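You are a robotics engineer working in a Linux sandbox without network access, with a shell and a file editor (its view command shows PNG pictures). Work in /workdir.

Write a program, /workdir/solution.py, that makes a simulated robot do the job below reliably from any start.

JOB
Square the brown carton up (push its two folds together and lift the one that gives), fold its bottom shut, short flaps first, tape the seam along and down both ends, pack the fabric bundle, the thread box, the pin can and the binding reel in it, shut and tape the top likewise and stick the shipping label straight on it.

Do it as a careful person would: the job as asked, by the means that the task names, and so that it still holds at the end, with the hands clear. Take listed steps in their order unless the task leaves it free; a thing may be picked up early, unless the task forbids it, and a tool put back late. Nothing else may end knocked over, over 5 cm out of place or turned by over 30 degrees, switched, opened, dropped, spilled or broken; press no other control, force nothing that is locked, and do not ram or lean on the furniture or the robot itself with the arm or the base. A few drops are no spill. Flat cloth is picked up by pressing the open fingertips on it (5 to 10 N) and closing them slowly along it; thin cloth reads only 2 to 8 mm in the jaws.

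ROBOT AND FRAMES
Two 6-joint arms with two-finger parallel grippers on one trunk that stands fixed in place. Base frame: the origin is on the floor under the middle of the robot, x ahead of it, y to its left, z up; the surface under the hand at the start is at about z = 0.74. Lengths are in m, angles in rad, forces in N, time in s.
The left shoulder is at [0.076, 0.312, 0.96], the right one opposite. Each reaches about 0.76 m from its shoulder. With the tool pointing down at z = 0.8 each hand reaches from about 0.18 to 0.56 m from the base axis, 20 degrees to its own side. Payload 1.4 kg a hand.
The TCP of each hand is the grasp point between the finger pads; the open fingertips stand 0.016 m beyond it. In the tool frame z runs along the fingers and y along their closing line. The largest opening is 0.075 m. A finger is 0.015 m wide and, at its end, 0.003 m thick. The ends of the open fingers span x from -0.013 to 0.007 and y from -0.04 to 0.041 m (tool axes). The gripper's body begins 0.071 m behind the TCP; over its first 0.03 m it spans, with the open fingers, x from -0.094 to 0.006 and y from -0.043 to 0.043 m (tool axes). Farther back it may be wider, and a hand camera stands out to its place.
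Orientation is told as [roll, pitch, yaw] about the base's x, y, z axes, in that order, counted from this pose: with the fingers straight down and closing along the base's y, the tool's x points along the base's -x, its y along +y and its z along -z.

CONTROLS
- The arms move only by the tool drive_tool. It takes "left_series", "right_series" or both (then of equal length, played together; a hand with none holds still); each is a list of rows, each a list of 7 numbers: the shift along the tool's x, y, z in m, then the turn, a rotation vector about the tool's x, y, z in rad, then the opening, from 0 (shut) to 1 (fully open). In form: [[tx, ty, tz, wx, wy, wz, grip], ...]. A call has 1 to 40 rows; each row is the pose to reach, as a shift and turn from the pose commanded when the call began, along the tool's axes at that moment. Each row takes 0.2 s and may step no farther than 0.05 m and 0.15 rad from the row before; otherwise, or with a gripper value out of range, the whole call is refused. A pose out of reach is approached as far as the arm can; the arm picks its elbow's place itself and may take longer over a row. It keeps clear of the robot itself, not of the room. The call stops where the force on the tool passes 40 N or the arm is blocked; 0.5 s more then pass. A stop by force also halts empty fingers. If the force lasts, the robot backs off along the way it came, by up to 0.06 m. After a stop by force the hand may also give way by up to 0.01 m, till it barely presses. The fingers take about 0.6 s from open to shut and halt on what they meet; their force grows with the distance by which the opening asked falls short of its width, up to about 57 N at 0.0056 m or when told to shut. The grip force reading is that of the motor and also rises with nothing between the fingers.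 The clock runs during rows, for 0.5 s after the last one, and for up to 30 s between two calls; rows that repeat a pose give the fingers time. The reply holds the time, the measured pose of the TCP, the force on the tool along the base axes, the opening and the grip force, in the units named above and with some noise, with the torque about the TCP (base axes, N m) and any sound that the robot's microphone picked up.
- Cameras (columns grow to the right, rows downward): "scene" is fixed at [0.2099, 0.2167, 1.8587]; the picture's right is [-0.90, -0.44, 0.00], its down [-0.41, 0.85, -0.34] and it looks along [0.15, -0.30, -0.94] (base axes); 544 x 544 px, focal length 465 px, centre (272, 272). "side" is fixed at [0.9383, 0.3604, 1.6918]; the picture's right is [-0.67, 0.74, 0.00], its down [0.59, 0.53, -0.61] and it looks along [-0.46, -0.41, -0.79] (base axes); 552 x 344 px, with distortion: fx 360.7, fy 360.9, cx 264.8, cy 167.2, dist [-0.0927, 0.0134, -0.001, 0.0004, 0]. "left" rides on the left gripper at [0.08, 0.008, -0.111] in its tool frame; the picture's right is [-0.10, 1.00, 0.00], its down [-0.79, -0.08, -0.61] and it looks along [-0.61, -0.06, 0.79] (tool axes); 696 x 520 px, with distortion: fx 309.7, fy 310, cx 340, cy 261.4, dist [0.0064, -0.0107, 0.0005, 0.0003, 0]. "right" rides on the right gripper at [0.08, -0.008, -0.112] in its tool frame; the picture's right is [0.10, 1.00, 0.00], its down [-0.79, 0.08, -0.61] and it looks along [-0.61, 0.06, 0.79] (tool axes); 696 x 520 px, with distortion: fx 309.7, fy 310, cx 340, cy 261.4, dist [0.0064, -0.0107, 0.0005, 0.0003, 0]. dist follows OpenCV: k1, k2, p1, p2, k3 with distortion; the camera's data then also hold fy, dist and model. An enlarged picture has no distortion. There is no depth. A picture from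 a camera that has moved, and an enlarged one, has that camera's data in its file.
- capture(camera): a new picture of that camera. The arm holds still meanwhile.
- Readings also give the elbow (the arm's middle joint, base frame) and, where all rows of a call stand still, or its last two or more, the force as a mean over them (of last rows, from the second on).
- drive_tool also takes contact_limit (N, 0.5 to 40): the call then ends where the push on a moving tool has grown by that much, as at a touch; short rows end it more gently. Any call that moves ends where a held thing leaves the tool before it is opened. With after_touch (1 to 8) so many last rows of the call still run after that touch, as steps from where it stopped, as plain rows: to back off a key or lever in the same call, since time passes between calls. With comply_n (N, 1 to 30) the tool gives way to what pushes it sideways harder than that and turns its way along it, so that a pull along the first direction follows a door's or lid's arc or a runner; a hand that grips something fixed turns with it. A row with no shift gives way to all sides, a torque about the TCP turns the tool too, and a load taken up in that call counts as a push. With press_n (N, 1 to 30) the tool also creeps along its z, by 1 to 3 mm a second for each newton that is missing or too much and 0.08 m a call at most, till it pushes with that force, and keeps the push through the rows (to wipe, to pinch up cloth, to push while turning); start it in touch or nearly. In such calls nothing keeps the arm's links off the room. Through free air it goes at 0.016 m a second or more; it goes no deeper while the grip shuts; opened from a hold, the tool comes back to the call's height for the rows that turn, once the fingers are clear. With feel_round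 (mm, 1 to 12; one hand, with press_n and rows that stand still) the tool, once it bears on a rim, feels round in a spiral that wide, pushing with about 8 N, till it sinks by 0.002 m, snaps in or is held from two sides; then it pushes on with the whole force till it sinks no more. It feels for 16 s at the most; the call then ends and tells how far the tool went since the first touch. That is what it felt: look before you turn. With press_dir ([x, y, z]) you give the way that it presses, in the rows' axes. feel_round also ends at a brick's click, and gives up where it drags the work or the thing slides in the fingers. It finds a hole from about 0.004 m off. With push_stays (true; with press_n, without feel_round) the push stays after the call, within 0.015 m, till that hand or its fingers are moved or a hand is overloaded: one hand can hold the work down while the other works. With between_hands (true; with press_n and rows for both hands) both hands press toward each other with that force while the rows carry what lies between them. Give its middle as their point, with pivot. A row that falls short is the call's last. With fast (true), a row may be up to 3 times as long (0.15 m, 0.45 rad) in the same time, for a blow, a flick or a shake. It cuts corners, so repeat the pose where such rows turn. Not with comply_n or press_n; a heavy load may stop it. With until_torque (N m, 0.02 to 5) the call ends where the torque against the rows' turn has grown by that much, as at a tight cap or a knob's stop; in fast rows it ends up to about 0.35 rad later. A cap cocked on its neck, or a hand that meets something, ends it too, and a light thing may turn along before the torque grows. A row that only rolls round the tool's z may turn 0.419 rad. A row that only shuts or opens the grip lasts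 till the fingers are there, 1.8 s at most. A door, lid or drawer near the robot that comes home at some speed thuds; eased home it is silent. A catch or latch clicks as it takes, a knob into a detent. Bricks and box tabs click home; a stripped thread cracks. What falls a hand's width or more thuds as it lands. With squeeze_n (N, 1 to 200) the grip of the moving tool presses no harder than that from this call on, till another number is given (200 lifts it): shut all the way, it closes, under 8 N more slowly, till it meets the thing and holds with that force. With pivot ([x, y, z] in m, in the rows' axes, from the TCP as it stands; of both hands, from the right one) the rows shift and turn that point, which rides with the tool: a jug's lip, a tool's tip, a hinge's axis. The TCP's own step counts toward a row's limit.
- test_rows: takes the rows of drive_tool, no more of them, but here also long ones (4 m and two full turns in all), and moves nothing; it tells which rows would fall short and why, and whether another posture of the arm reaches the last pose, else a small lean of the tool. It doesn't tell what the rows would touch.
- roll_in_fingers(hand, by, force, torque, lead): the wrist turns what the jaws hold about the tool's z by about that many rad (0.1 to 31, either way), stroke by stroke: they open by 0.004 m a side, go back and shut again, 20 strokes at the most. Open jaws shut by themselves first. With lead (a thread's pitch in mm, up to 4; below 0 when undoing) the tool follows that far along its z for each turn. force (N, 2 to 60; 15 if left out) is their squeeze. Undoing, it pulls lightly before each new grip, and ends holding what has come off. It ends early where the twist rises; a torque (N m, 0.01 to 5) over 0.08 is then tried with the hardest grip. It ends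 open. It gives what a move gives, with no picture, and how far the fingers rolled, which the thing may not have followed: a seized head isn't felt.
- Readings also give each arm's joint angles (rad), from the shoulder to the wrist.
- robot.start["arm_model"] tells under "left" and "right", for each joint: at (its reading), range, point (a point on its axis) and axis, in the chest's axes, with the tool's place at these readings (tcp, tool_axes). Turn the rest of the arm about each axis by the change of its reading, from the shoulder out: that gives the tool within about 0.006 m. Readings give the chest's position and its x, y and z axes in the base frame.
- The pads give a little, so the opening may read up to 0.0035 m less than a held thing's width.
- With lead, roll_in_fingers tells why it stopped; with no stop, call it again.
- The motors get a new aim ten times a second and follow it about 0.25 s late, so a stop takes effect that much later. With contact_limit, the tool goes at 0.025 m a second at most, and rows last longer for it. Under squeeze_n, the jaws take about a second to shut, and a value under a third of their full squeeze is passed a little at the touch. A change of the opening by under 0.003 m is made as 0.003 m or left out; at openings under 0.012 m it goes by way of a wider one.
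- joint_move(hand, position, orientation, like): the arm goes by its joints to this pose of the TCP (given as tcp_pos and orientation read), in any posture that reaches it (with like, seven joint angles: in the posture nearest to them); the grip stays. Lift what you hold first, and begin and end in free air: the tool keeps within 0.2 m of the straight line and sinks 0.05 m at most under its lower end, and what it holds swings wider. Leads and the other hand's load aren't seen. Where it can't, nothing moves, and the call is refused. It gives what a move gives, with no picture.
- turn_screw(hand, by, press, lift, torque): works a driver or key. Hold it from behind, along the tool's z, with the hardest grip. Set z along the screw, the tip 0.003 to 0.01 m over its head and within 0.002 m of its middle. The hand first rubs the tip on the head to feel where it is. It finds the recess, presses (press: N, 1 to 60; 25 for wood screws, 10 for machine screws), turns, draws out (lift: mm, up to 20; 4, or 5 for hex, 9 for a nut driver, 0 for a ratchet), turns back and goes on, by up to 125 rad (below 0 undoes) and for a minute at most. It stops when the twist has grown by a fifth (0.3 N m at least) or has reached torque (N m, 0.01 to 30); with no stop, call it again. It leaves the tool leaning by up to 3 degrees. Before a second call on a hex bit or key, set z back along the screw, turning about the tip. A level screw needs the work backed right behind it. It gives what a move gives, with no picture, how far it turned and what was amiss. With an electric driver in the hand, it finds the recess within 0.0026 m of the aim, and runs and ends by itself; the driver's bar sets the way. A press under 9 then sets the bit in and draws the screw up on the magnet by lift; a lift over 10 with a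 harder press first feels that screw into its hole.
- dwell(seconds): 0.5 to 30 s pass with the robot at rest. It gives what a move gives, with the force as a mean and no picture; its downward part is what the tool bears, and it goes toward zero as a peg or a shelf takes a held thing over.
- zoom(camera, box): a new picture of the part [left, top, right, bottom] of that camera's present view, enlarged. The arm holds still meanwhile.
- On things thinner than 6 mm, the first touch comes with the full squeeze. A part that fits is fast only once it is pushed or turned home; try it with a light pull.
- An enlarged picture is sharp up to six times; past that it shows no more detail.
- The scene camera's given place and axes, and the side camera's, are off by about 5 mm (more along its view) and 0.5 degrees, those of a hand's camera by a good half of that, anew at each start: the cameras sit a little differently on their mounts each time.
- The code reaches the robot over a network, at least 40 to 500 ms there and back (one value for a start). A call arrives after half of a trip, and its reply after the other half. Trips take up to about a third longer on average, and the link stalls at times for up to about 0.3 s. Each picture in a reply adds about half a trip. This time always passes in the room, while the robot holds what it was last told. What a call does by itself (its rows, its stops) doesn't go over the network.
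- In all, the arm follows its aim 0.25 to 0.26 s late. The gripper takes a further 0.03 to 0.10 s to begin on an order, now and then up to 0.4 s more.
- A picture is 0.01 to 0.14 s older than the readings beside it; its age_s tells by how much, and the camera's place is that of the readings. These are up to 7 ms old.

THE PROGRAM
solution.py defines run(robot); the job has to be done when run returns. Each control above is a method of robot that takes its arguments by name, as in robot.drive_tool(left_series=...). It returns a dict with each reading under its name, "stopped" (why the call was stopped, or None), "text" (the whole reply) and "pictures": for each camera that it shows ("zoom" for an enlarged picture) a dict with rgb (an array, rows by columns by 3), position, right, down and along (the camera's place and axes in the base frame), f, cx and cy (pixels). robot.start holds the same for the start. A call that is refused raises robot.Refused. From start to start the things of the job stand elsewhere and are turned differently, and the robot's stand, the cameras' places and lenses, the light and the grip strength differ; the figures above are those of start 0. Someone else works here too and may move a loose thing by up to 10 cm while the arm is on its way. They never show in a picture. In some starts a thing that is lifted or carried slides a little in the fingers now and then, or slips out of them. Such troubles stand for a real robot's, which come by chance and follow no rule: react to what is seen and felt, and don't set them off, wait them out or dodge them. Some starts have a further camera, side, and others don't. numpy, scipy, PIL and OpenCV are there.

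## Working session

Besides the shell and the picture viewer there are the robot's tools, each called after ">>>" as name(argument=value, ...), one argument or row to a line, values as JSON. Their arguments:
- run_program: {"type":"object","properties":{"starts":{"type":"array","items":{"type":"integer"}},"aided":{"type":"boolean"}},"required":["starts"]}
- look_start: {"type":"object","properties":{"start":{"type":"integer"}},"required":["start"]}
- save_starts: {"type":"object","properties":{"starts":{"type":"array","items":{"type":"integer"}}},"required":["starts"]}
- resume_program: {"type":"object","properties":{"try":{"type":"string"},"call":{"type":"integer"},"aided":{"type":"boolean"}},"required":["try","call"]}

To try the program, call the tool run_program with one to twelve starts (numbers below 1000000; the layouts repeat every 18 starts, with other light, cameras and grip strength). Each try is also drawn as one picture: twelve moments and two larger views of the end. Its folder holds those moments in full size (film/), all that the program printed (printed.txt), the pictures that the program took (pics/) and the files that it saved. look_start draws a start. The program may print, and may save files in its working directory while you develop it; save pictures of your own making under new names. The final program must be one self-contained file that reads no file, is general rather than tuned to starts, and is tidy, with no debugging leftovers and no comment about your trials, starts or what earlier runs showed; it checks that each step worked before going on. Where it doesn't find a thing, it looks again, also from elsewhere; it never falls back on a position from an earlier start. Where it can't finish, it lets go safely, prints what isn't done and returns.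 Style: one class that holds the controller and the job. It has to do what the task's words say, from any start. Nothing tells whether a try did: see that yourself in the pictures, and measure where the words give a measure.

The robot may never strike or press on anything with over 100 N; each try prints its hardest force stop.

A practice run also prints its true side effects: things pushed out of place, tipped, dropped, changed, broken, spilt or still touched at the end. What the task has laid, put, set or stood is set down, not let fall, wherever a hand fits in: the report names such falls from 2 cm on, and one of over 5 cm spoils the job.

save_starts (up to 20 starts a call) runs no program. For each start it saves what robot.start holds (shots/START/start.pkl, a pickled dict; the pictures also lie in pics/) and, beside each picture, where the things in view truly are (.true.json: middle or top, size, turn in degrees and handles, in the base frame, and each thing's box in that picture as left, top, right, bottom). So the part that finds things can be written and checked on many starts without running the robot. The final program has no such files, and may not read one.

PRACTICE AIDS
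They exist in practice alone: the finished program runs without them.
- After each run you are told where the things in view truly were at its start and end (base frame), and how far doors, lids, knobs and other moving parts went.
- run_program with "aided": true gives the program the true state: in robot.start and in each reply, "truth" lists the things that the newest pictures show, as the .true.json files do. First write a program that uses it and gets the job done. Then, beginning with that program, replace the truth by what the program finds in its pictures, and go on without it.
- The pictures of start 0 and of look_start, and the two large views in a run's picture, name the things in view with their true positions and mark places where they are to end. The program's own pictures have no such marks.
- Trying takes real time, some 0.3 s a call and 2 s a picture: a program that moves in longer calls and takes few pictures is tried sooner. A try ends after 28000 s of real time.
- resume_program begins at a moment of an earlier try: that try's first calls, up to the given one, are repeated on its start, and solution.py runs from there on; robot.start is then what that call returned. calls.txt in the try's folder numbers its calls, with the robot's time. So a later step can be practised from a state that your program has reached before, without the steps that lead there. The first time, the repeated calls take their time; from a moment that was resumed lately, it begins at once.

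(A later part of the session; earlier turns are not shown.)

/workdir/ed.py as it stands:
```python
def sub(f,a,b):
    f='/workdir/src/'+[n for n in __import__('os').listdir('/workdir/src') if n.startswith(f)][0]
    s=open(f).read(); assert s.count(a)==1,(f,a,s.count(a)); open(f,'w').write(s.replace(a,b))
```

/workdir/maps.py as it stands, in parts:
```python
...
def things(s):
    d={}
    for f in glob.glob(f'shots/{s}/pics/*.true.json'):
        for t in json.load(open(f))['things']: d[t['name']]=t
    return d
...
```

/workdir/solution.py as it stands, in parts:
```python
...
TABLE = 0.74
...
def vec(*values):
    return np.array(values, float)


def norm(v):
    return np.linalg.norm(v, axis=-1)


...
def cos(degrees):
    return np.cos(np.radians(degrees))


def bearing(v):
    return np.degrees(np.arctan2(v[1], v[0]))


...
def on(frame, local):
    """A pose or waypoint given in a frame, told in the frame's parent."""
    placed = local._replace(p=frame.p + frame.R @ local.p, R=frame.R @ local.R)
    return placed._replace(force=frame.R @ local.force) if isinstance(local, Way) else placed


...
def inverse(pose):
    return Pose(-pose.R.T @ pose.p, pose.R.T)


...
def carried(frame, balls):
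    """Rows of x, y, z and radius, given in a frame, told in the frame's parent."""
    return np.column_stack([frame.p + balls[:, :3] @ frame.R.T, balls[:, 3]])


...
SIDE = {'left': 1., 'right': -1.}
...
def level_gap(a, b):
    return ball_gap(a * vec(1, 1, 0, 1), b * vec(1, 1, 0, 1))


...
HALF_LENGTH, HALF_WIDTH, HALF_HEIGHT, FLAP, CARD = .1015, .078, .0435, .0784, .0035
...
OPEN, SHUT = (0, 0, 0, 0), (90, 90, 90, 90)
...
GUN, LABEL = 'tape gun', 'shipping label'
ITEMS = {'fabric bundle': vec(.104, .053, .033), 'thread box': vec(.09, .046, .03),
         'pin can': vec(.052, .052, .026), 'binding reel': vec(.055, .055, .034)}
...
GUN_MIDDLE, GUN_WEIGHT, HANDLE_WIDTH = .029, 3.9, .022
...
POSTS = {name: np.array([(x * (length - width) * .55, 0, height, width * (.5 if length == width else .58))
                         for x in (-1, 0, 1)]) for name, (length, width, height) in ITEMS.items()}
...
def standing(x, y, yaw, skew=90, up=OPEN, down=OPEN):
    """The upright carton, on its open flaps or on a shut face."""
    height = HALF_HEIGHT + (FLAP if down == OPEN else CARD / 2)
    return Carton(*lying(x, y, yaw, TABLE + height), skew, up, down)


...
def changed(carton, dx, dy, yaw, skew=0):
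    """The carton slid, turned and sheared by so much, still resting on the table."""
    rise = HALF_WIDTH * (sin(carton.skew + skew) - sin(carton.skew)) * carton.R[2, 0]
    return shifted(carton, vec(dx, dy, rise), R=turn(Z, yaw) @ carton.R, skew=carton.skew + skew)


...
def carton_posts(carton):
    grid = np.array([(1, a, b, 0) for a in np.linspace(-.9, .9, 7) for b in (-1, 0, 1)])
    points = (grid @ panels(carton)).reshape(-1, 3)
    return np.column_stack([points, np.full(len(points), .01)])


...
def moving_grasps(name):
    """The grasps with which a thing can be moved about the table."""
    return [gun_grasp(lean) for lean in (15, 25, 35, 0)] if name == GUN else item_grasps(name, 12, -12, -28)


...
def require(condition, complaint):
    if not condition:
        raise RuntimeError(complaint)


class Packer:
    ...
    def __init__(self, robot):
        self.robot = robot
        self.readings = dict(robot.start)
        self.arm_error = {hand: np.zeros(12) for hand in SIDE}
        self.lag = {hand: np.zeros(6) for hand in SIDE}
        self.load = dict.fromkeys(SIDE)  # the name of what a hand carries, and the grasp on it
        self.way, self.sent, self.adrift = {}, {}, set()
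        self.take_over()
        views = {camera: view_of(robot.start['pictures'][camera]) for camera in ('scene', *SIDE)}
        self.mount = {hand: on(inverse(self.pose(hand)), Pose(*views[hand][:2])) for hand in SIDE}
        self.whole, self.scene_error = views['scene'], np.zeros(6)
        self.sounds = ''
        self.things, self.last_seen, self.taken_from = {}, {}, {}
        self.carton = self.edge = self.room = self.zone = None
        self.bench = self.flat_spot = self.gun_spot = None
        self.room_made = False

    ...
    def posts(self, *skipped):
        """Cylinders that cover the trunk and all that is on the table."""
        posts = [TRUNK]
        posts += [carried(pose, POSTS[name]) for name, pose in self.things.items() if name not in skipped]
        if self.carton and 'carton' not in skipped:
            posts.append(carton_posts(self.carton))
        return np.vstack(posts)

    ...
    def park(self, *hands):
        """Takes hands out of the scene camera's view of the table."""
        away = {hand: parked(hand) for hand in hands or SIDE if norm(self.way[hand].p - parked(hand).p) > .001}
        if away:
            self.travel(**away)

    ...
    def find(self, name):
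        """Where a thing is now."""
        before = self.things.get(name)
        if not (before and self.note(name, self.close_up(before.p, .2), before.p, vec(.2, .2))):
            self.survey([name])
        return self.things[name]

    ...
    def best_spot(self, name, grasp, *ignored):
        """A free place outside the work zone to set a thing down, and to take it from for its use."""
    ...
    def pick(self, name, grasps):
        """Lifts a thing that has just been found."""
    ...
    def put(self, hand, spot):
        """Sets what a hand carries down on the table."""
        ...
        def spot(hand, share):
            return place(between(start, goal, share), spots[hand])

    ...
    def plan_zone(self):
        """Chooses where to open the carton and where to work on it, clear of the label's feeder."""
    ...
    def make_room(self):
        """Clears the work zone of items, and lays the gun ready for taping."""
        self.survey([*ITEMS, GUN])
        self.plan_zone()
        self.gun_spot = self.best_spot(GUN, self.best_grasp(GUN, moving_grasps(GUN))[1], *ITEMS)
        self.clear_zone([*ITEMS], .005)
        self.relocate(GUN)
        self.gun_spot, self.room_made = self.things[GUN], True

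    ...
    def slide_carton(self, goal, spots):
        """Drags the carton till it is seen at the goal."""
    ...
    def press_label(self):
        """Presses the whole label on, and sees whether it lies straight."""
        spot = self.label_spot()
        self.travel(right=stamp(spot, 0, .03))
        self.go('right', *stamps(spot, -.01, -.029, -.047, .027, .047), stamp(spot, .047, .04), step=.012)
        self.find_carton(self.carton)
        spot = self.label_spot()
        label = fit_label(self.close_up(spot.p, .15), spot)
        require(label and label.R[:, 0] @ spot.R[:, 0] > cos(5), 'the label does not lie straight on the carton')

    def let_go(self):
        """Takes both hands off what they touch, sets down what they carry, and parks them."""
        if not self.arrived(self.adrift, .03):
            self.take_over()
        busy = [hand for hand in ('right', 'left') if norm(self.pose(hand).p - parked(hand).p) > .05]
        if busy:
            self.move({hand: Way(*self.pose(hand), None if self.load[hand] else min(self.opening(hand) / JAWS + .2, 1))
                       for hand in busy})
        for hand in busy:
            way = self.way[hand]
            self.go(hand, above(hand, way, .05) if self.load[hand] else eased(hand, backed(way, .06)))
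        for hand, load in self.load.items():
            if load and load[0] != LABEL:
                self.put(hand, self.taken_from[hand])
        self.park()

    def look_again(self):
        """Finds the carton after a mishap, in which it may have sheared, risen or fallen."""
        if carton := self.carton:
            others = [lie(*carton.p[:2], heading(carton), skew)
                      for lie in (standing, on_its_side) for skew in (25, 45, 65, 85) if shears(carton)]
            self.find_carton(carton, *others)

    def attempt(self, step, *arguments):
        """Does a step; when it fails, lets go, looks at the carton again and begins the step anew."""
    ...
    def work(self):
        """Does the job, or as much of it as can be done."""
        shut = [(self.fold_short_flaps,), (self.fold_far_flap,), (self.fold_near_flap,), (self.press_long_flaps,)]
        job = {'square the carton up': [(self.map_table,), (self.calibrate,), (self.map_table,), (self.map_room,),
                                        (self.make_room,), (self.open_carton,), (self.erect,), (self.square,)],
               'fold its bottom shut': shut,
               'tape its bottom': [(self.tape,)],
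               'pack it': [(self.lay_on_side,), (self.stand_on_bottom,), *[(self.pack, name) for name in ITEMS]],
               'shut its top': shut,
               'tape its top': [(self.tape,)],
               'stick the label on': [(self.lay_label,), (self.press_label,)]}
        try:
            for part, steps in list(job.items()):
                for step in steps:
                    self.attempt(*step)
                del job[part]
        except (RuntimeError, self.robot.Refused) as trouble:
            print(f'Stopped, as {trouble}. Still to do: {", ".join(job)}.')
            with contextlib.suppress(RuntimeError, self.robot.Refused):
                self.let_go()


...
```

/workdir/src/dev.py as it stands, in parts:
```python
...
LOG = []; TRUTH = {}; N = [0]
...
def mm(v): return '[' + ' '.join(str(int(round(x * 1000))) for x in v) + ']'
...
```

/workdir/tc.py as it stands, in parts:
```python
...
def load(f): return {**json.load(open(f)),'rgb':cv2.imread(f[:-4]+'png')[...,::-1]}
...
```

```bash
cd /workdir && cp -r src src_096 && sed -n 1278,1317p solution.py; sed -n 1582,1591p solution.py; sed -n 1806,1925p solution.py; grep -n "^HOVER\|^POSTS\|^BALLS\|^LABEL_YAW\|^WORKTOP\|_YAW" solution.py | head -20; grep -n -A8 "^POSTS" solution.py; sed -n 858,871p solution.py; sed -n 1,12p solution.py
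```

```text
    def look_closely(self, hand, name):
        """Corrects a thing's place by the hand's camera, and tells by how much."""
        view, before = self.hand_view(hand), self.things[name]
        if self.fallen(name):
            require(now := self.note(name, view, before.p, vec(.08, .08)), f'the {name} has moved')
            self.things[name] = Pose(now.p, before.R)
            return norm(now.p - before.p)
        middle = place(before, GUN_HUB if name == GUN else Z * ITEMS[name][2])
        half = np.full(2, .042 if name == GUN else round(.4 * ITEMS[name][0], 3))
        known = plan_of(self.last_seen[name], middle, half, middle[2])
        seen, usable = (plan_of(view._replace(image=image), middle, half + .024, middle[2]).image
                        for image in (view.image, self.unhidden(view)))
        score, shift = likeness(known.image, seen, usable > 0)
        require(score > .38, f'the {name} has moved')
        self.things[name], self.last_seen[name] = shifted(before, shift), shifted(self.last_seen[name], shift)
        return norm(shift)

    def find_carton(self, *guesses, anywhere=False):
        """The carton's pose, from the guess that comes nearest to what the cameras show."""
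        def look(view, least, turns=range(-60, 61, 5), far=.2):
            nonlocal best
            tries = [changed(guess, 0, 0, yaw) for guess in guesses for yaw in turns]
            carton, fit = fit_carton(view, tries, self.usable(view), far)
            if fit > max(best, least):
                self.carton, self.last_seen['carton'], best = carton, view, fit

        best, expected = 0, guesses[0].p
        self.park()
        if not anywhere:
            look(self.close_up(expected, .28), FAIR_FIT, range(-12, 13, 6), .08)
        if best < GOOD_FIT:
            look(self.close_up(expected, .4), FAIR_FIT)
        for hand in SIDE:
            if not best and (ways := self.viewpoints(hand, expected, 1)):
                self.travel(**{hand: ways[0]})
                look(self.hand_view(hand), GOOD_FIT)
                self.park()
        require(best, 'the carton does not look as it should')
        return self.carton

    def slide_carton(self, goal, spots):
        """Drags the carton till it is seen at the goal."""
        for slack in (1, 1, 1.2, 1.5):
            self.find_carton(self.carton)
            if max(norm(self.carton.p - goal.p) / .018, abs(heading(self.carton) - heading(goal)) / 5) < slack:
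                return
            self.drag(self.carton, goal, spots)
            self.carton = goal
        raise RuntimeError('the carton does not slide into place')

    def cut_tape(self):
        """Tilts the gun till its blade bites, lifts both hands and takes the gun back the way it came."""
        grasp, self.sounds = self.load['right'][1], ''
        for tilt in (34, 26, 18):
            if 'snap' not in self.sounds:
                self.roll((ON_END + .003, -.062, tilt, -6, .5))
        self.carton = self.carton._replace(up=SHUT)
        self.roll((ON_END + .003, -.06, 35, 0, 0), (ON_END + .03, -.055, 40, 0, 0))
        self.go('right', rolling(self.carton, grasp, ON_END + .03, .05, 45))
        self.go('left', brace(self.carton, .004), brace(self.carton, .04)._replace(grip=.3), step=.006)
        self.park('left')
        self.go('right', *[rolling(self.carton, grasp, y, .05, tilt) for y, tilt in ((.04, 28), (-.02, 0), (-.15, 0))])

    def taped(self):
        """Whether a strip has been laid and cut, and is seen to cover the upper seam."""
        if self.carton.up != SHUT:
            return False
        self.find_carton(self.carton)
        return taped_share(self.last_seen['carton'], self.carton) > .9

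    def tape(self):
        """Tapes the upper seam along and down both ends, and lays the gun down again."""
        if self.taped():
            return
        self.fetch(GUN)
        self.hold_seam()
        self.start_tape()
        self.end_tape()
        self.cut_tape()
        self.put('right', self.gun_spot)
        require(self.taped(), 'the tape does not cover the seam')

    def straighten(self, yaw):
        """Turns the shut carton back across the bench."""
        goal = standing(*self.bench.p[:2], yaw, 90, SHUT, self.carton.down)
        self.slide_carton(goal, {hand: vec(.05 * side, .078 * side, HALF_HEIGHT + CARD) for hand, side in SIDE.items()})

    def lay_on_side(self):
        """Lifts the carton between two fingertips and rolls it on to its far wall."""
        def squeezes(*where):
            return {hand: squeeze(hand, frame, *where) for hand in SIDE}

        self.straighten(0)
        before, frame = self.carton, lying(*self.carton.p[:2], heading(self.carton))
        self.travel(**squeezes(-.035, .125, 35, 0, .03))
        self.move(squeezes(-.035, .125, 35, 0), squeezes(-.035, .125, 35, 7), step=.01)
        self.move(*[squeezes(*where, 7) for where in ((-.03, .15, 42), (-.01, .185, 68), (.01, .18, 97))], step=.005)
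        self.move(squeezes(.01, .16, 97, 7), squeezes(.02, .118, 100, 7), step=.006)
        self.move(squeezes(.02, .119, 100, 0), squeezes(.02, .122, 97, 0, .04), step=.01)
        self.carton = on_its_side(*place(frame, X * .02)[:2], heading(before), 90, SHUT)
        on_side = self.find_carton(self.carton)
        self.find_carton(before)
        require(taped_share(self.last_seen['carton'], self.carton) < .5, 'the carton has not swung over')
        self.carton = on_side

    def on_its_bottom(self):
        """Finds the carton, whose outline is the same on its side as on its bottom, and tells which it is."""
        middle, yaw = place(self.find_carton(self.carton), Z * FLAP / 2), heading(self.carton)
        if gapes(self.last_seen['carton'], middle):
            return upright(self.find_carton(standing(*middle[:2], yaw, down=SHUT)))
        return upright(self.find_carton(on_its_side(middle[0] + FLAP / 2, middle[1], yaw, 90, SHUT)))

    def stand_on_bottom(self):
        if not self.on_its_bottom():
            self.stand_up(standing(*self.bench.p[:2], 0, down=SHUT))
            require(self.on_its_bottom(), 'the carton does not stand on its bottom')

    def pack(self, name):
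        """Sets an item down in its corner of the carton."""
        hand = HANDLER[name]
        self.fetch(name)
        ways = lowering(self.carton, *self.load[hand])
        try:
            self.travel(**{hand: ways[0]})
            self.go(hand, *ways[1:], step=.012)
        except RuntimeError:
            if self.load[hand] or norm((self.pose(hand).p - self.carton.p)[:2]) > .12:
                raise
            self.go(hand, ways[0])  # it slipped over the opening, so it may lie inside
            self.find_carton(self.carton)
            return require(not self.note(name, self.overview(), *WORKTOP), f'the {name} fell beside the carton')
        require(self.pose(hand).p[2] < rim(self.carton).p[2] - .015, f'the {name} does not go into the carton')
        self.load[hand] = None
        self.grip([hand], min((self.opening(hand) + .009) / JAWS, 1))
        self.go(hand, *ways[-2::-1])
        self.find_carton(self.carton)

    def take_label(self):
        """Pinches the end that stands out from the feeder and peels the label off."""
        label = shifted(self.find(LABEL), Z * LABEL_HEIGHT)
        self.travel(left=label_pinch(label, .05, .035)._replace(grip=.4))
        label = fit_label(self.hand_view('left'), label, height_spread=.02)
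        require(label, 'the label is not where it was seen')
        self.go('left', label_pinch(label, .04), label_pinch(label), step=.01)
        self.grip(['left'], 0)
        self.load['left'] = LABEL, label_pinch(lying(0, 0, 0, 0))._replace(R=pointing(X, -Y))
        self.go('left', label_pinch(label, -.01, .04), label_pinch(label, -.014, .11), step=.008)

    def label_spot(self):
        return on(rim(self.carton), lying(-.034, 0, -90, CARD))

    def lay_label(self):
        """Lays the label along the near flap, and lets go of it while the right hand holds it down."""
        self.straighten(LABEL_YAW)
        if not self.load['left']:
            self.take_label()
        spot, grasp = self.label_spot(), self.load['left'][1]
        self.travel(left=laying(spot, grasp, 42, .02))
        label = fit_label(self.close_up(spot.p, .15), on(self.pose('left'), inverse(grasp)), LABEL_DROOP)
        self.load['left'] = None
        require(label, 'the label is not in the jaws')
        grasp = on(inverse(label), Way(*self.pose('left')))
        self.go('left', *[laying(spot, grasp, *step) for step in ((42, .01), (42, 0), (20, 0), (0, 0))], step=.005)
        self.travel(right=stamp(spot, LABEL_THIRD, .03))
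        self.go('right', *stamps(spot, LABEL_THIRD, .008)[:-2], step=.01)
        self.go('left', shifted(self.way['left'], Z * .004, grip=.15))
        self.go('left', shifted(self.way['left'], spot.R @ vec(-.04, 0, .002)), step=.005)
        self.move({'left': shifted(self.way['left'], Z * .04), 'right': stamp(spot, .008, .03)})
        self.park('left')

259:POSTS = {name: np.array([(x * (length - width) * .55, 0, height, width * (.5 if length == width else .58))
261:POSTS[GUN] = np.array([(x, 0, .045, .014) for x in np.linspace(-.117, 0, 7)]
263:POSTS[LABEL] = np.array([(x, y, LABEL_HEIGHT, .02) for x in np.linspace(-.04, .07, 5)
266:BALLS = {name: POSTS[name] * vec(1, 1, .5, 1) for name in ITEMS}
267:BALLS[GUN] = np.array([(x, 0, GUN_MIDDLE, .018) for x in np.linspace(-.113, 0, 6)]
270:BALLS[LABEL] = np.array([(x, y, z, .01) for x, z in ((-.04, 0), (0, -.005), (.05, -.02)) for y in (-.03, .03)])
363:WORKTOP = vec(.5, 0, 0), vec(.35, .75)  # the middle and the half size of what is looked at
753:CREASE_YAW, SEAM_YAW, LABEL_YAW = -7, 51, 20
754:HOVER = .05
1551:            crease = solve('left', long_pinch(standing(*bench.p[:2], CREASE_YAW, down=SHUT), FAR, 84))
1738:        self.carry_by_flap(FAR, 55, CREASE_YAW)
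1747:        self.carry_by_flap(NEAR, 45, SEAM_YAW)
1909:        self.straighten(LABEL_YAW)
259:POSTS = {name: np.array([(x * (length - width) * .55, 0, height, width * (.5 if length == width else .58))
260-                         for x in (-1, 0, 1)]) for name, (length, width, height) in ITEMS.items()}
261:POSTS[GUN] = np.array([(x, 0, .045, .014) for x in np.linspace(-.117, 0, 7)]
262-                      + [(.06, .029, .058, .054), (.125, -.005, .055, .022), (.16, -.022, .058, .02)])
263:POSTS[LABEL] = np.array([(x, y, LABEL_HEIGHT, .02) for x in np.linspace(-.04, .07, 5)
264-                         for y in np.linspace(-.044, .044, 4)])
265-# Balls that cover each thing while it is carried.
266-BALLS = {name: POSTS[name] * vec(1, 1, .5, 1) for name in ITEMS}
267-BALLS[GUN] = np.array([(x, 0, GUN_MIDDLE, .018) for x in np.linspace(-.113, 0, 6)]
268-                      + [(*(GUN_ROLL + turn(Z, angle) @ X * .028), .033) for angle in range(0, 360, 60)]
269-                      + [(.13, -.005, GUN_MIDDLE, .027), (.16, -.022, GUN_MIDDLE, .028)])
270-BALLS[LABEL] = np.array([(x, y, z, .01) for x, z in ((-.04, 0), (0, -.005), (.05, -.02)) for y in (-.03, .03)])
271-


def pad(hand, point, force=ZERO):
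    """The back of a fingertip on a level face, where it has the best hold."""
    out = outward(hand, point)
    R = pointing(out * sin(38) - Z * cos(38), np.cross(Z, out) * SIDE[hand])
    return Way(point + Z * .002, R, 0, force)


def squeeze(hand, frame, x, z, pitch, push, gap=0):
    """The back of a fingertip on an end wall."""
    inward, slant = -Y * SIDE[hand], turn(Y, pitch) @ X
    R = pointing(inward * cos(52) + slant * sin(52), -slant) @ turn(Z, 90 * SIDE[hand])
    return on(frame, Way(vec(x, 0, z) - inward * (.108 + gap), R, 0, (inward + Z * .1) * push))
"""Squares a flat carton, tapes its bottom, packs it, tapes its top and labels it.

Lengths are in m, forces in N, joint angles in rad and all other angles in degrees.
A hand's pose is that of its fingertips. The arms are soft, so a force is exerted by
aiming each joint beyond its place by the torque wanted over its stiffness.
"""
import contextlib
import itertools
from collections import namedtuple

import cv2
import numpy as np
```

```bash
cd /workdir && cat b.py; echo -----; cat src/dev.py; echo -----; cat dr.py; echo ----; cat ed.py; echo; cat x5.py
```

```text
#!/usr/bin/env python3
"""b.py                      final solution.py
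b.py 'stage;stage;!code' [RUN_START CALL] [-x extra.py]   dev build (log.txt, snaps.pkl in the run's folder)"""
import sys, glob, pickle
def source(): return ''.join(open(f).read() for f in sorted(glob.glob('/workdir/src/[a-z]_*.py')))
if __name__ == '__main__':
    s = source(); a = sys.argv[1:]; extra = ''
    if '-x' in a: i = a.index('-x'); extra = open(a[i + 1]).read(); del a[i:i + 2]
    if a:
        snap = None
        if len(a) > 1:
            r, st = a[1].split('_'); snap = pickle.load(open(f'/workdir/runs/{int(r):03d}_start{st}/snaps.pkl', 'rb'))[int(a[2])][1]
        s += open('/workdir/src/dev.py').read() + extra + f'\nSTAGES = {a[0].split(";")!r}\nSNAP = {snap!r}\n'
    compile(s, 'solution.py', 'exec'); open('/workdir/solution.py', 'w').write(s); print('built', len(s.splitlines()), 'lines')
-----


# ================= dev harness
import pickle, base64, zlib, traceback, time, sys
np.set_printoptions(precision=3, suppress=True, linewidth=200)
LOG = []; TRUTH = {}; N = [0]
def log(*a): LOG.append(' '.join(str(x) for x in a))
def mm(v): return '[' + ' '.join(str(int(round(x * 1000))) for x in v) + ']'
def true_carton():
    t = TRUTH; k = 'brown carton'
    if not all(n in t for n in (k, k + ' back wall')): return ''
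    f, b = (vec(*t[k + n]['centre']) for n in ('', ' back wall'))
    flaps = ' '.join(w[0] + e[0] + f"{t[n]['now']:.0f}" for e in ('bottom', 'top') for w in ('left', 'right', 'front', 'back') if (n := f'{k} {w} {e} flap') in t and abs(t[n]['now']) > 2.5)
    return f"C{mm((f + b) / 2)} y{(t[k]['yaw'] + 180) % 180 - 90:.0f} t{t[k]['tilt']} s{180 - t[k + ' back wall']['now']:.0f} {flaps}"
def wrap(name, after):
    f = getattr(Packer, name, None)
    def g(self, *a, **k):
        t = time.process_time(); r = f(self, *a, **k); after(self, r, time.process_time() - t, *a, **k); return r
    if f: setattr(Packer, name, g)
def after_call(self, r, dt, control, **k):
    N[0] += 1; TRUTH.update({t['name']: t for t in r.get('truth', [])})
    if control in ('drive_tool', 'joint_move', 'dwell'):
        fr = [f.name for f in traceback.extract_stack() if f.name not in ('g', 'after_call', 'play', 'drive', 'move', 'go', 'both', '<genexpr>', '<lambda>')][-1]
        s = ''
        for h in SIDE:
            if h + '_series' in k or k.get('hand') == h:
                p = self.pose(h); w = self.way[h]
                s += f" {h[0]}{mm(p.p + p.R @ w.at)} e{mm(p.p + p.R @ w.at - w.p - w.R @ w.at)} r{np.degrees(norm(rotation_vector(p.R @ w.R.T))):.0f} o{self.opening(h) * 1000:.1f}"
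        notes = [l[:110] for l in r.get('text', '').splitlines() if any(w in l for w in ('out of reach', 'leant', 'heard', 'left the'))]
        log(N[0], fr, s, true_carton(), *notes, r.get('stopped') or '')
wrap('call', after_call)
wrap('find_carton', lambda self, c, dt, *a, **k: log(N[0], f'  SEEN C{mm(c.p)} y{heading(c):.1f} s{c.skew:.1f} up{c.up} fit {FIT[0]:.2f} true', true_carton(), f'{dt:.0f}s'))
def after_note(self, r, dt, name, *a, **k):
    t = TRUTH.get('red tape gun' if name == GUN else name)
    p = r and (on(r, lying(.030, .018, 0, 0)).p if name == GUN else r.p)
    log(N[0], '  SEEN', name, r and f'{mm(p[:2])} y{bearing(r.R[:, 0]):.0f}', t and f"true {mm(t['centre'])} y{t['yaw']} t{t['tilt']}")
wrap('note', after_note)
wrap('calibrate', lambda self, r, dt: log('  CAL', *[f'{np.degrees(o[:6]).round(1)}{mm(o[6:])}' for o in self.arm_error.values()], self.scene_error, f'{dt:.0f}s'))
wrap('sighting', lambda self, r, dt, *a: LOG.__setitem__(-1, LOG[-1] + f' |{r and len(r[0])}'))
wrap('best_spot', lambda self, r, dt, name, *a: log('  SPOT', name, mm(r.p[:2]), f'{bearing(r.R[:, 0]):.0f} {dt:.0f}s'))
wrap('plan_zone', lambda self, r, dt: log('  ZONE flat', mm(self.flat_spot.p[:2]), 'bench', mm(self.bench.p[:2]), 'edge', np.round(self.edge, 3)))
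wrap('roll', lambda self, r, dt, *a: LOG.__setitem__(-1, LOG[-1] + f' ROLLER {mm(r)}'))
def after_room(self, r, dt):
    from PIL import Image
    Image.fromarray((np.minimum(self.room.image, .03) / .03 * 150 + 100 * (self.room.image > 0)).astype(np.uint8)[::-2, ::-2]).save('room.png')
wrap('map_room', after_room)
def look(self, cam, p, half):
    v = view_of(self.robot.capture(camera=cam)['pictures'][cam]); N[0] += 1; c = project(v, np.array(p)); r = half * v.focal[0] / norm(v.p - p); h, w = v.image.shape[:2]
    self.call('zoom', camera=cam, box=[int(max(c[0] - r * w / h, 0)), int(max(c[1] - r, 0)), int(min(c[0] + r * w / h, w)), int(min(c[1] + r, h))])
FIT = [0]; _fit = fit_carton; _like = likeness
def fit_carton(*a):
    r = _fit(*a); FIT[0] = r[1]; return r
def likeness(*a):
    r = _like(*a); log(N[0], f'  like {r[0]:.2f} {mm(r[1])}'); return r
_hub = hub_offset; _tape = taped_share
def taped_share(*a):
    r = _tape(*a); log(N[0], f'  taped {r:.2f}'); return r
def hub_offset(v):
    r = _hub(v); log(N[0], '  hub', r if r is None else (r * 1000).round(1)); return r
_fl = fit_label
def fit_label(v, g, *a, **k):
    r = _fl(v, g, *a, **k); t = TRUTH.get(LABEL)
    if traceback.extract_stack()[-2].name != 'detect_label': log(N[0], '  labelfit', r and (mm(r.p), mm(on(inverse(g), r).p), round(float(bearing(on(inverse(g), r).R[:, 0])), 1)), t and f"true {mm(t['centre'])} y{t['yaw']} z{mm(t['foot_top_z'])}")
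    return r
def plain(v):
    if isinstance(v, tuple) and hasattr(v, '_fields'):
        return ('@' + type(v).__name__, [plain(x) for x in (v._replace(image=v.image.shape) if isinstance(v, View) else v)])
    if isinstance(v, dict): return {k: plain(x) for k, x in v.items() if k != 'pictures'}
    if isinstance(v, (list, tuple)): return type(v)(plain(x) for x in v)
    if isinstance(v, np.ndarray): return ('@a', v.shape, (np.minimum(v, .1) * 1000).astype(np.uint8).tobytes()) if v.size > 50000 else ('@l', v.tolist())
    return v.item() if isinstance(v, np.generic) else v
def fancy(v):
    if isinstance(v, tuple) and v and isinstance(v[0], str) and v[0][0] == '@':
        if v[0] == '@l': return np.array(v[1])
        if v[0] == '@a': return np.frombuffer(v[2], np.uint8).reshape(v[1]) / 1000
        r = globals()[v[0][1:]](*[fancy(x) for x in v[1]])
        return r._replace(image=np.zeros(r.image, np.float32)) if v[0] == '@View' else r
    if isinstance(v, dict): return {k: fancy(x) for k, x in v.items()}
    return type(v)(fancy(x) for x in v) if isinstance(v, (list, tuple)) else v
SNAPS = {}
def snap(self, name):
    SNAPS[N[0]] = (name, base64.b64encode(zlib.compress(pickle.dumps((N[0], TRUTH, plain({k: v for k, v in self.__dict__.items() if k != 'robot'}))), 9)))
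    log(f'== {name} @{N[0]}')
_att = Packer.attempt
def attempt(self, step, *a):
    def logged(*a):
        snap(self, step.__name__ + ''.join(f'({x!r})' for x in a))
        try: return step(*a)
        except Exception as e: log('FAILED', repr(e)); print(step.__name__, N[0], str(e)[:70]); raise
    if SKIP[0]:
        if SKIP[0][0] == step.__name__ and (len(SKIP[0]) == 1 or a == SKIP[0][1:]): SKIP[1] -= 1
        if SKIP[1]: return
        SKIP[0] = None
    if step.__name__ == STOP[0]: raise StopIteration
    return _att(self, logged, *a)
Packer.attempt = attempt; SKIP = [None, 1]; STOP = [None]
def job(self, first=None, nth=1, stop=None):
    SKIP[:] = (first,) if isinstance(first, str) else first, nth; STOP[0] = stop
    try: self.work()
    except StopIteration: pass
def run(robot):
    if SNAP:
        self = Packer.__new__(Packer); N[0], t, d = pickle.loads(zlib.decompress(base64.b64decode(SNAP))); TRUTH.update(t)
        self.__dict__.update(fancy(d)); self.robot = robot; self.call('capture', camera='scene')
    else: self = Packer(robot)
    try:
        for name in STAGES:
            snap(self, name); exec('self.' + name + '()' * (name[-1] != ')') if not name.startswith('!') else name[1:], globals(), {'self': self})
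        snap(self, 'end')
    except Exception as e:
        log('FAILED', repr(e), '' if isinstance(e, RuntimeError) else traceback.format_exc()); print(LOG[-1][:100]); snap(self, 'failed')
    open('log.txt', 'w').write('\n'.join(LOG) + '\n'); pickle.dump(SNAPS, open('snaps.pkl', 'wb'))
-----
#!/usr/bin/env python3
"""dr.py 'stages' starts...: kinematic dry run with perfect sensing; prints reach/clearance warnings. -v prints the log"""
import sys, pickle, os, numpy as np, b, traceback
V = '-v' in sys.argv; args = [a for a in sys.argv[1:] if a != '-v']
def one(n):
    g = {}; exec(b.source() + open('src/dev.py').read(), g); globals().update({k: v for k, v in g.items() if k[0] != '_' and k not in ('b', 'sys')})
    out = {}
    def where(): return '/'.join([f.name for f in traceback.extract_stack() if f.filename == '<string>' and f.name not in ('g', 'play', 'drive', 'move', 'go', 'both', 'call', 'run', '<module>', '<genexpr>', '<lambda>', 'logged', 'attempt', 'work', 'job')][-2:])
    def warn(kind, v): k = (where(), kind); out[k] = min(out.get(k, 9), v)
    class Rb:
        Refused = OSError
        def __init__(s): s.start = pickle.load(open(f'shots/{n}/start.pkl', 'rb'))
        def drive_tool(s, **k):
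            for h in SIDE:
                if h + '_series' in k:
                    a = np.array(k[h + '_series']); d = np.diff(np.vstack([np.zeros(7), a]), axis=0)
                    if norm(d[:, :3]).max() > .05: warn('LONG ROW', 0)
                    T[0] += len(a) * .2 / (1 + ('left_series' in k and 'right_series' in k))
            T[0] += .7
            return {'stopped': None, 'text': '', **{h + '_joint angles': np.insert(solve(h, P.way[h]), 2, 0) for h in SIDE}, **{h + '_opening': .03 for h in SIDE}}
        def __getattr__(s, name): return lambda **k: {'stopped': None, 'pictures': {**s.start['pictures'], 'zoom': s.start['pictures']['scene']}}
    T = [0]; P = Packer(Rb()); P.overview = lambda: P.whole
    def search(name):
        import json, glob
        t = {x['name']: x for f in glob.glob(f'shots/{n}/**/*.true.json', recursive=True) for x in json.load(open(f))["things"]}
        t = t.get('red tape gun' if name == GUN else name) or (print(n, 'unknown', name) or {'centre': [.5, -.7], 'yaw': 0})
        P.things[name] = on(lying(*t['centre'][:2], t['yaw']), lying(-.03 * (name == GUN), -.018 * (name == GUN), 0, 0))
    P.search = search
    cache = f'/tmp/map{n}.pkl'
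    if os.path.exists(cache): P.park(); P.__dict__.update(fancy(pickle.load(open(cache, 'rb'))))
    else: g['require'] = lambda *a: 0; P.map_table(); pickle.dump(plain({k: getattr(P, k) for k in ('things', 'carton', 'edge', 'room')}), open(cache, 'wb'))
    pts = vec(.15, -.75) + np.dstack(np.indices((700, 1500))) / 1000; dep = P.over_table(pts)
    P.room = Plan(vec(.15, -.75), cv2.distanceTransform(((dep > 0) & (dep < .43) & (abs(pts[..., 1]) < .55)).astype(np.uint8), cv2.DIST_L2, 3) / 1000); P.survey = P.keep_room = lambda *a: 0; P.fallen = lambda n: False
    def req(c, m):
        if not c and any(w in m for w in ('reach', 'free way', 'no room', 'cannot be')): warn(m, 0)
    g['require'] = req
    def fc(*gs, **k):
        P.park(); P.carton = min(gs, key=lambda c: abs(c.skew - P.carton.skew)); return P.carton
    P.find_carton = fc; P.find = lambda name: P.things[name]; P.look_closely = P.gauge_gun = lambda *a: True
    g['snap'] = lambda *a: 0; P.on_its_bottom = lambda: upright(fc(P.carton)); g['fit_label'] = lambda v, guess, *a, **k: guess; g['taped_share'] = lambda *a: 1; P.last_seen['carton'] = None
    mv = P.move
    def move(*st, **k):
        for s in st:
            a = dict(P.way); mv(s, **k)
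            for h in s:
                qa = solve(h, P.way[h]); qa = qa + P.deflection(h, qa, P.way[h].force, P.way[h].at); m = min(margin(h, P.way[h]), (qa - LOWEST).min(), (HIGHEST - qa).min())
                if m < .04: warn('margin ' + h + ' j%d' % (1 + np.minimum(solve(h, P.way[h]) - LOWEST, HIGHEST - solve(h, P.way[h])).argmin()), m)
            for t in (.33, .67, 1):
                B = {h: P.balls(h, solve(h, a[h]) * (1 - t) + solve(h, P.way[h]) * t, P.way[h].grip) for h in SIDE}
                if (d := ball_gap(*B.values())) < .022: warn('arms', d)
                for h in s:
                    if (d := post_gap(B[h], P.posts('carton', *P.things))) < .01: warn('trunk ' + h, d)
                    if (d := post_gap(B[h], TRUNK[-1:])) < .03: warn('mast ' + h, d)
                    if LABEL in P.things and 'take_label' not in where() and (d := post_gap(B[h], carried(P.things[LABEL], POSTS[LABEL]))) < .012: warn('feeder ' + h, d)
    P.move = move
    if os.path.exists('dr_patch.py'): exec(open('dr_patch.py').read(), g, {'P': P})
    try:
        for name in args[0].split(';'): exec('self.' + name + '()' * (name[-1] != ')') if name[0] != '!' else name[1:], g, {'self': P})
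    except Exception as e: out[('EXC', repr(e) + str([f.name for f in traceback.extract_tb(e.__traceback__)][-3:]))] = 0
    return '\n'.join([l for l in LOG if V or 'SPOT' in l or 'ZONE' in l] * ('-q' not in os.environ.get('Q', '')) + [f'{n}: {T[0]:.0f}s ' + '; '.join(f'{k[0]} {k[1]} {v:.3f}' for k, v in out.items())])
if __name__ == '__main__':
    from multiprocessing import Pool
    with Pool(2, maxtasksperchild=1) as p:
        for r in p.imap(one, [int(a) for a in args[1:]] or range(18)): print(r)
----
def sub(f,a,b):
    f='/workdir/src/'+[n for n in __import__('os').listdir('/workdir/src') if n.startswith(f)][0]
    s=open(f).read(); assert s.count(a)==1,(f,a,s.count(a)); open(f,'w').write(s.replace(a,b))

def tip(self, name, yaw0):
    self.find(name); item = self.things[name]; r, h = ITEMS[name][0] / 2, ITEMS[name][2]; posts = self.posts(name); best = []
    for lean in (-28, -20, -12, 12, 20, 30, 40):
        for yaw in range(0, 360, 15):
            g = item_grasp(name, yaw, lean); c = self.comfort(name, item, g, posts)
            if c < 0: continue
            for tilt in (82, -82):
                for y2 in range(0, 360, 15):
                    R = turn(Z, y2) @ turn(turn(Z, yaw) @ Y, tilt); spot = Pose(item.p + Z * (r + .002) - R @ Z * h / 2, R)
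                    best.append((min(c, self.comfort(name, spot, g, posts)) + .05 * cos(2 * (y2 + yaw - yaw0)), g, spot))
    c, g, spot = max(best, key=lambda b: b[0]); log('TIP', name, c)
    self.pick(name, [g]); self.put('right', spot); self.things[name] = item; self.park(); self.find(name)
def intrude(self, name, x, y):
    self.find(name); g = self.best_grasp(name, moving_grasps(name))[1]; posts = self.posts(name)
    spot = max((lying(x, y, a) for a in range(0, 360, 15)), key=lambda s: self.comfort(name, s, g, posts))
    self.pick(name, [g]); self.put(HANDLER[name], spot); self.park()
_mr = Packer.make_room; _sq = Packer.square
def make_room(self):
    _mr(self); tip(self, 'pin can', 70); tip(self, 'binding reel', 20)
def square(self):
    _sq(self); old = self.things['fabric bundle']; intrude(self, 'fabric bundle', self.bench.p[0], .26); self.things['fabric bundle'] = old
Packer.make_room = make_room
```

```bash
cd /workdir && export OMP_NUM_THREADS=1 && ls /tmp/map*.pkl 2>/dev/null | wc -l; grep -n -A9 "^def carton_posts\|^def level_gap\|^def heading\|^def standing\|^def lying\|^def between" solution.py | cut -d- -f2- | head -70
cat > g1.py <<'EOF'
def report(self):
    home=self.things[GUN]; flat=self.carton; self.make_room(); spot=self.gun_spot
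    c=standing(*self.bench.p[:2],20,90,SHUT,SHUT)
    feeder=carried(self.things[LABEL],POSTS[LABEL])
    gaps=[int(1000*level_gap(carried(home,POSTS[GUN]),carton_posts(standing(self.bench.p[0],self.bench.p[1]+dy,20,90,SHUT,SHUT)))) for dy in (0,.05,.1,.15,.2)]
    fg=[int(1000*level_gap(feeder,carton_posts(standing(self.bench.p[0],self.bench.p[1]+dy,20,90,SHUT,SHUT)))) for dy in (0,.1,.2)]
    print('home',mm(home.p[:2]),round(bearing(home.R[:,0])),'spot',mm(spot.p[:2]),round(bearing(spot.R[:,0])),'off',int(1000*norm(home.p-spot.p)),'bench',mm(self.bench.p[:2]),'flat',mm(flat.p[:2]),'gaps',gaps,'feeder',fg,'edge',np.round(self.edge,2),flush=True)
EOF
Q=-q timeout 560 python3 dr.py '!exec(open("g1.py").read(),globals());!report(self)'
```

```text
18
72:def lying(x, y, yaw, z=TABLE):
    """A level frame, on the table unless a height is given."""
    return Pose(vec(x, y, z), turn(Z, yaw))


def on(frame, local):
    """A pose or waypoint given in a frame, told in the frame's parent."""
    placed = local._replace(p=frame.p + frame.R @ local.p, R=frame.R @ local.R)
    return placed._replace(force=frame.R @ local.force) if isinstance(local, Way) else placed

-
100:def between(a, b, share):
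    return Pose(a.p + (b.p - a.p) * share, rotation(rotation_vector(b.R @ a.R.T) * share) @ a.R)


def carried(frame, balls):
    """Rows of x, y, z and radius, given in a frame, told in the frame's parent."""
    return np.column_stack([frame.p + balls[:, :3] @ frame.R.T, balls[:, 3]])


# ---------------------------------------------------------------- the arms
-
224:def level_gap(a, b):
    return ball_gap(a * vec(1, 1, 0, 1), b * vec(1, 1, 0, 1))


def post_gap(balls, posts):
    """The least distance between balls and upright cylinders (x, y, top, radius)."""
    aside = norm(balls[:, None, :2] - posts[None, :, :2]) - posts[None, :, 3]
    over = balls[:, None, 2] - posts[None, :, 2]
    outside = np.hypot(np.maximum(aside, 0), np.maximum(over, 0))
    return (outside + np.minimum(np.maximum(aside, over), 0) - balls[:, None, 3]).min()
-
273:def standing(x, y, yaw, skew=90, up=OPEN, down=OPEN):
    """The upright carton, on its open flaps or on a shut face."""
    height = HALF_HEIGHT + (FLAP if down == OPEN else CARD / 2)
    return Carton(*lying(x, y, yaw, TABLE + height), skew, up, down)


def on_its_side(x, y, yaw, skew, down=OPEN):
    """The carton on a long wall with open flaps toward the robot; at a skew of 2 it is flat."""
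    height = HALF_WIDTH * sin(skew) + CARD
    return Carton(vec(x, y, TABLE + height), turn(Z, yaw) @ ON_ITS_SIDE, skew, OPEN, down)
-
285:def heading(carton):
    """The carton's yaw; at 0 its length runs across in front of the robot."""
    return bearing(np.cross(carton.R[:, 1], Z))


def changed(carton, dx, dy, yaw, skew=0):
    """The carton slid, turned and sheared by so much, still resting on the table."""
    rise = HALF_WIDTH * (sin(carton.skew + skew) - sin(carton.skew)) * carton.R[2, 0]
    return shifted(carton, vec(dx, dy, rise), R=turn(Z, yaw) @ carton.R, skew=carton.skew + skew)

-
351:def carton_posts(carton):
    grid = np.array([(1, a, b, 0) for a in np.linspace(-.9, .9, 7) for b in (-1, 0, 1)])
    points = (grid @ panels(carton)).reshape(-1, 3)
    return np.column_stack([points, np.full(len(points), .01)])


# ---------------------------------------------------------------- pictures

# A picture, balanced so that the table is white, with its camera's pose (right, down, along) and lens.
View = namedtuple('View', 'p R focal centre bend image')
home [616 -164] 10 spot [580 -400] 50 off 239 bench [455 -20] flat [478 103] gaps [42, 76, 110, 150, 194] feeder [266, 174, 82] edge [ 0.28 -0.16]
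home [511 -353] 2 spot [360 -440] 30 off 173 bench [455 -50] flat [443 -35] gaps [127, 174, 221, 268, 315] feeder [96, 7, -16] edge [0.28 0.14]
0: 70s 
1: 48s 
home [627 -293] 14 spot [500 -440] 40 off 194 bench [455 -20] flat [499 2] gaps [135, 176, 220, 266, 313] feeder [119, 65, 30] edge [0.38 0.08]
2: 72s 
home [474 -537] 3 spot [340 -480] 20 off 146 bench [455 -70] flat [492 -175] gaps [268, 316, 364, 413, 462] feeder [75, 40, 6] edge [0.32 0.26]
3: 113s 
home [571 -304] 3 spot [460 -420] 40 off 160 bench [455 -20] flat [444 -13] gaps [129, 176, 223, 270, 317] feeder [131, 79, 45] edge [0.33 0.12]
4: 25s 
home [640 -170] 30 spot [580 -400] 50 off 237 bench [455 -20] flat [497 94] gaps [57, 76, 107, 146, 188] feeder [248, 161, 90] edge [ 0.36 -0.07]
5: 49s 
home [650 -228] 16 spot [580 -420] 50 off 204 bench [455 -20] flat [516 76] gaps [105, 136, 174, 215, 259] feeder [191, 97, 19] edge [ 0.36 -0.09]
6: 48s 
home [636 -101] 22 spot [600 -400] 50 off 300 bench [455 -20] flat [468 187] gaps [14, 57, 73, 101, 138] feeder [296, 196, 96] edge [ 0.34 -0.2 ]
7: 74s 
home [621 -210] 2 spot [580 -400] 50 off 194 bench [455 -20] flat [526 68] gaps [72, 119, 159, 202, 247] feeder [273, 178, 91] edge [0.35 0.  ]
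8: 51s 
home [570 -322] 11 spot [560 -460] 40 off 138 bench [455 -40] flat [457 -7] gaps [117, 164, 210, 257, 304] feeder [119, 21, -18] edge [ 0.29 -0.01]
9: 47s 
home [648 -129] 15 spot [600 -400] 50 off 274 bench [455 -20] flat [520 178] gaps [32, 79, 105, 137, 175] feeder [290, 193, 101] edge [ 0.37 -0.07]
10: 75s 
home [653 -165] 10 spot [600 -400] 50 off 240 bench [455 -20] flat [507 85] gaps [56, 103, 136, 172, 212] feeder [278, 178, 78] edge [ 0.3  -0.22]
11: 75s 
home [627 -287] 7 spot [580 -400] 50 off 122 bench [455 -20] flat [534 35] gaps [137, 178, 222, 268, 314] feeder [169, 90, 49] edge [0.37 0.05]
12: 66s 
home [470 -718] 0 spot [440 -440] 40 off 279 bench [455 -20] flat [502 -103] gaps [494, 543, 592, 641, 691] feeder [145, 63, 21] edge [0.32 0.13]
13: 65s 
home [619 -263] 17 spot [580 -400] 50 off 142 bench [455 -20] flat [541 -11] gaps [103, 143, 187, 233, 279] feeder [166, 129, 94] edge [0.35 0.04]
14: 67s 
home [477 -415] -2 spot [360 -480] 20 off 134 bench [455 -90] flat [447 -75] gaps [141, 188, 235, 282, 329] feeder [100, 22, -11] edge [0.3  0.22]
15: 94s relocate/pick feeder left 0.011; pick/grip feeder left 0.011
home [534 -317] 4 spot [440 -420] 40 off 139 bench [455 -20] flat [472 13] gaps [127, 174, 221, 268, 315] feeder [125, 42, 3] edge [0.3  0.14]
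16: 71s 
home [507 -350] 25 spot [360 -440] 30 off 171 bench [455 -30] flat [446 -7] gaps [117, 164, 211, 258, 305] feeder [97, 25, -8] edge [0.28 0.18]
17: 68s 
```

```bash
cd /workdir && export OMP_NUM_THREADS=1 && sed -n 748,762p solution.py && python3 - <<'EOF'
from ed import sub
sub('c',"HOVER = .05\n","HOVER = .05\nTOP_SPOTS = {hand: vec(.05 * side, .078 * side, HALF_HEIGHT + CARD) for hand, side in SIDE.items()}\n")
sub('e',"""        goal = standing(*self.bench.p[:2], yaw, 90, SHUT, self.carton.down)
        self.slide_carton(goal, {hand: vec(.05 * side, .078 * side, HALF_HEIGHT + CARD) for hand, side in SIDE.items()})
""","""        self.slide_carton(standing(*self.bench.p[:2], yaw, 90, SHUT, self.carton.down), TOP_SPOTS)
""")
sub('d',"self.bench = self.flat_spot = self.gun_spot = None","self.bench = self.flat_spot = self.gun_spot = self.gun_home = None")
sub('e',"""        self.plan_zone()
        self.gun_spot = self.best_spot(""","""        self.plan_zone()
        self.gun_home = self.gun_home or self.things[GUN]
        self.gun_spot = self.best_spot(""")
sub('e',"""'the label does not lie straight on the carton')
""","""'the label does not lie straight on the carton')

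    def slide_aside(self):
        \"\"\"Slides the finished carton off the place where the gun lay at first, if it stands too near.\"\"\"
        def merit(goal):
            return min(level_gap(carton_posts(goal), taken), .06) - norm(goal.p - self.carton.p) / 5

        taken = np.vstack([carried(self.gun_home, POSTS[GUN]), carried(self.things[LABEL], POSTS[LABEL])])
        self.slide_carton(max((changed(self.carton, 0, dy, 0) for dy in (0, .04, .07, .1, .13)), key=merit), TOP_SPOTS)

    def gun_is_home(self):
        self.park()
        off = on(inverse(self.gun_home), self.find(GUN))
        return norm(off.p) < .025 and off.R[0, 0] > cos(12)

    def put_gun_back(self):
        \"\"\"Lays the gun down as it lay at first.\"\"\"
        def comfort(grasp):
            return min(self.comfort(GUN, pose, grasp, self.posts(GUN)) for pose in (self.things[GUN], self.gun_home))

        self.room_made = False
        if not self.gun_is_home():
            self.pick(GUN, [max(moving_grasps(GUN), key=comfort)])
            self.put('right', self.gun_home)
            require(self.gun_is_home(), 'the tape gun does not lie as it did')
""")
import glob
f=[f for f in glob.glob('src/[a-z]_*.py') if "'stick the label on'" in open(f).read()][0]
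sub(f[4],"""[(self.lay_label,), (self.press_label,)]}""","""[(self.lay_label,), (self.press_label,)],
               'put the tape gun back': [(self.slide_aside,), (self.put_gun_back,)]}""")
EOF
cat > g2.py <<'EOF'
def report(self):
    self.make_room(); self.things={k:v for k,v in self.things.items() if k not in ITEMS}
    self.carton=c=standing(*self.bench.p[:2],20,90,SHUT,SHUT)
    self.slide_aside(); self.park()
    cs=[[round(float(self.comfort(GUN,p,g,self.posts(GUN))),2) for p in (self.things[GUN],self.gun_home)] for g in moving_grasps(GUN)]
    n=len(LOG); rt=self.route; hs=[]
    def route(h,goal,o):
        r=rt(h,goal,o)
        if self.load[h]: hs.append([int(1000*(w.p[2]-TABLE-GUN_MIDDLE)) for w in r])
        return r
    self.route=route
    self.put_gun_back()
    print('home',mm(self.gun_home.p[:2]),'slid',mm((self.carton.p-c.p)[:2]),'gap',int(1000*level_gap(carton_posts(self.carton),carried(self.gun_home,POSTS[GUN]))),cs,hs,flush=True)
EOF
Q=-q timeout 560 python3 dr.py '!exec(open("g2.py").read(),globals());!report(self)'
```

```text
HANDLER = {'fabric bundle': 'left', 'thread box': 'left', LABEL: 'left',
           'pin can': 'right', 'binding reel': 'right', GUN: 'right'}
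# Where each item goes in the carton, and how far the hand leans away from the far wall.
SLOTS = {'fabric bundle': (.04, .039, 16), 'thread box': (-.024, .041, 0),
         'pin can': (.04, -.06, 16), 'binding reel': (-.023, -.046, 0)}
CREASE_YAW, SEAM_YAW, LABEL_YAW = -7, 51, 20
HOVER = .05
ON_END, ON_TOP = HALF_LENGTH + CARD + ROLLER_RADIUS, CARD + ROLLER_RADIUS


def parked(hand):
    return Way(vec(.174, .545 * SIDE[hand], .99), turn(Z, 65 * SIDE[hand]) @ DOWN)


def backed(way, distance, **changes):
home [616 -164] slid [0 40] gap 70 [[0.98, 0.69], [1.0, 1.0], [1.0, 1.0], [-inf, -inf]] [[35]]
home [511 -353] slid [0 0] gap 127 [[1.0, 1.0], [1.0, 1.0], [1.0, 1.0], [1.0, 1.0]] [[34]]
0: 91s 
1: 98s 
home [627 -293] slid [0 0] gap 135 [[1.0, 0.81], [1.0, 1.0], [1.0, 1.0], [1.0, -inf]] [[35]]
2: 94s 
home [474 -537] slid [0 0] gap 268 [[1.0, 1.0], [1.0, 1.0], [1.0, 1.0], [1.0, 1.0]] [[34]]
3: 132s 
home [571 -304] slid [0 0] gap 129 [[1.0, 1.0], [1.0, 1.0], [1.0, 1.0], [1.0, 0.65]] [[34]]
4: 46s 
home [640 -170] slid [0 0] gap 57 [[0.98, -inf], [1.0, 1.0], [1.0, 1.0], [-inf, -inf]] [[35]]
5: 72s 
home [650 -228] slid [0 0] gap 105 [[0.81, -inf], [1.0, 1.0], [1.0, 1.0], [-inf, -inf]] [[35]]
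6: 71s 
home [636 -101] slid [0 70] gap 63 [[0.27, -inf], [0.94, 0.9], [1.0, 1.0], [-inf, -inf]] [[76, 36]]
7: 127s 
home [621 -210] slid [0 0] gap 72 [[0.98, 0.82], [1.0, 1.0], [1.0, 1.0], [-inf, -inf]] [[35]]
8: 74s 
home [570 -322] slid [0 0] gap 117 [[1.0, 1.0], [1.0, 1.0], [1.0, 1.0], [-inf, 0.68]] [[34]]
9: 68s 
home [648 -129] slid [0 40] gap 69 [[0.27, -inf], [0.94, 0.81], [1.0, 1.0], [-inf, -inf]] [[76, 36]]
10: 127s 
home [653 -165] slid [0 0] gap 56 [[0.27, -inf], [0.94, 0.93], [1.0, 1.0], [-inf, -inf]] [[76, 36]]
11: 100s 
home [627 -287] slid [0 0] gap 137 [[0.98, 0.85], [1.0, 1.0], [1.0, 1.0], [-inf, -inf]] [[35]]
home [470 -718] slid [0 0] gap 494 [[1.0, -inf], [1.0, 0.54], [1.0, 1.0], [1.0, -inf]] [[36]]
12: 88s 
13: 86s 
12: 88s 
home [619 -263] slid [0 0] gap 103 [[0.98, 1.0], [1.0, 1.0], [1.0, 1.0], [-inf, -inf]] [[35]]
14: 89s 
home [477 -415] slid [0 0] gap 141 [[1.0, 1.0], [1.0, 1.0], [1.0, 1.0], [1.0, 1.0]] [[34]]
15: 114s relocate/pick feeder left 0.011; pick/grip feeder left 0.011
home [534 -317] slid [0 0] gap 127 [[1.0, 1.0], [1.0, 1.0], [1.0, 1.0], [1.0, 1.0]] [[34]]
16: 92s 
home [507 -350] slid [0 0] gap 117 [[1.0, 1.0], [1.0, 1.0], [1.0, 1.0], [1.0, 1.0]] [[34]]
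17: 89s 
```

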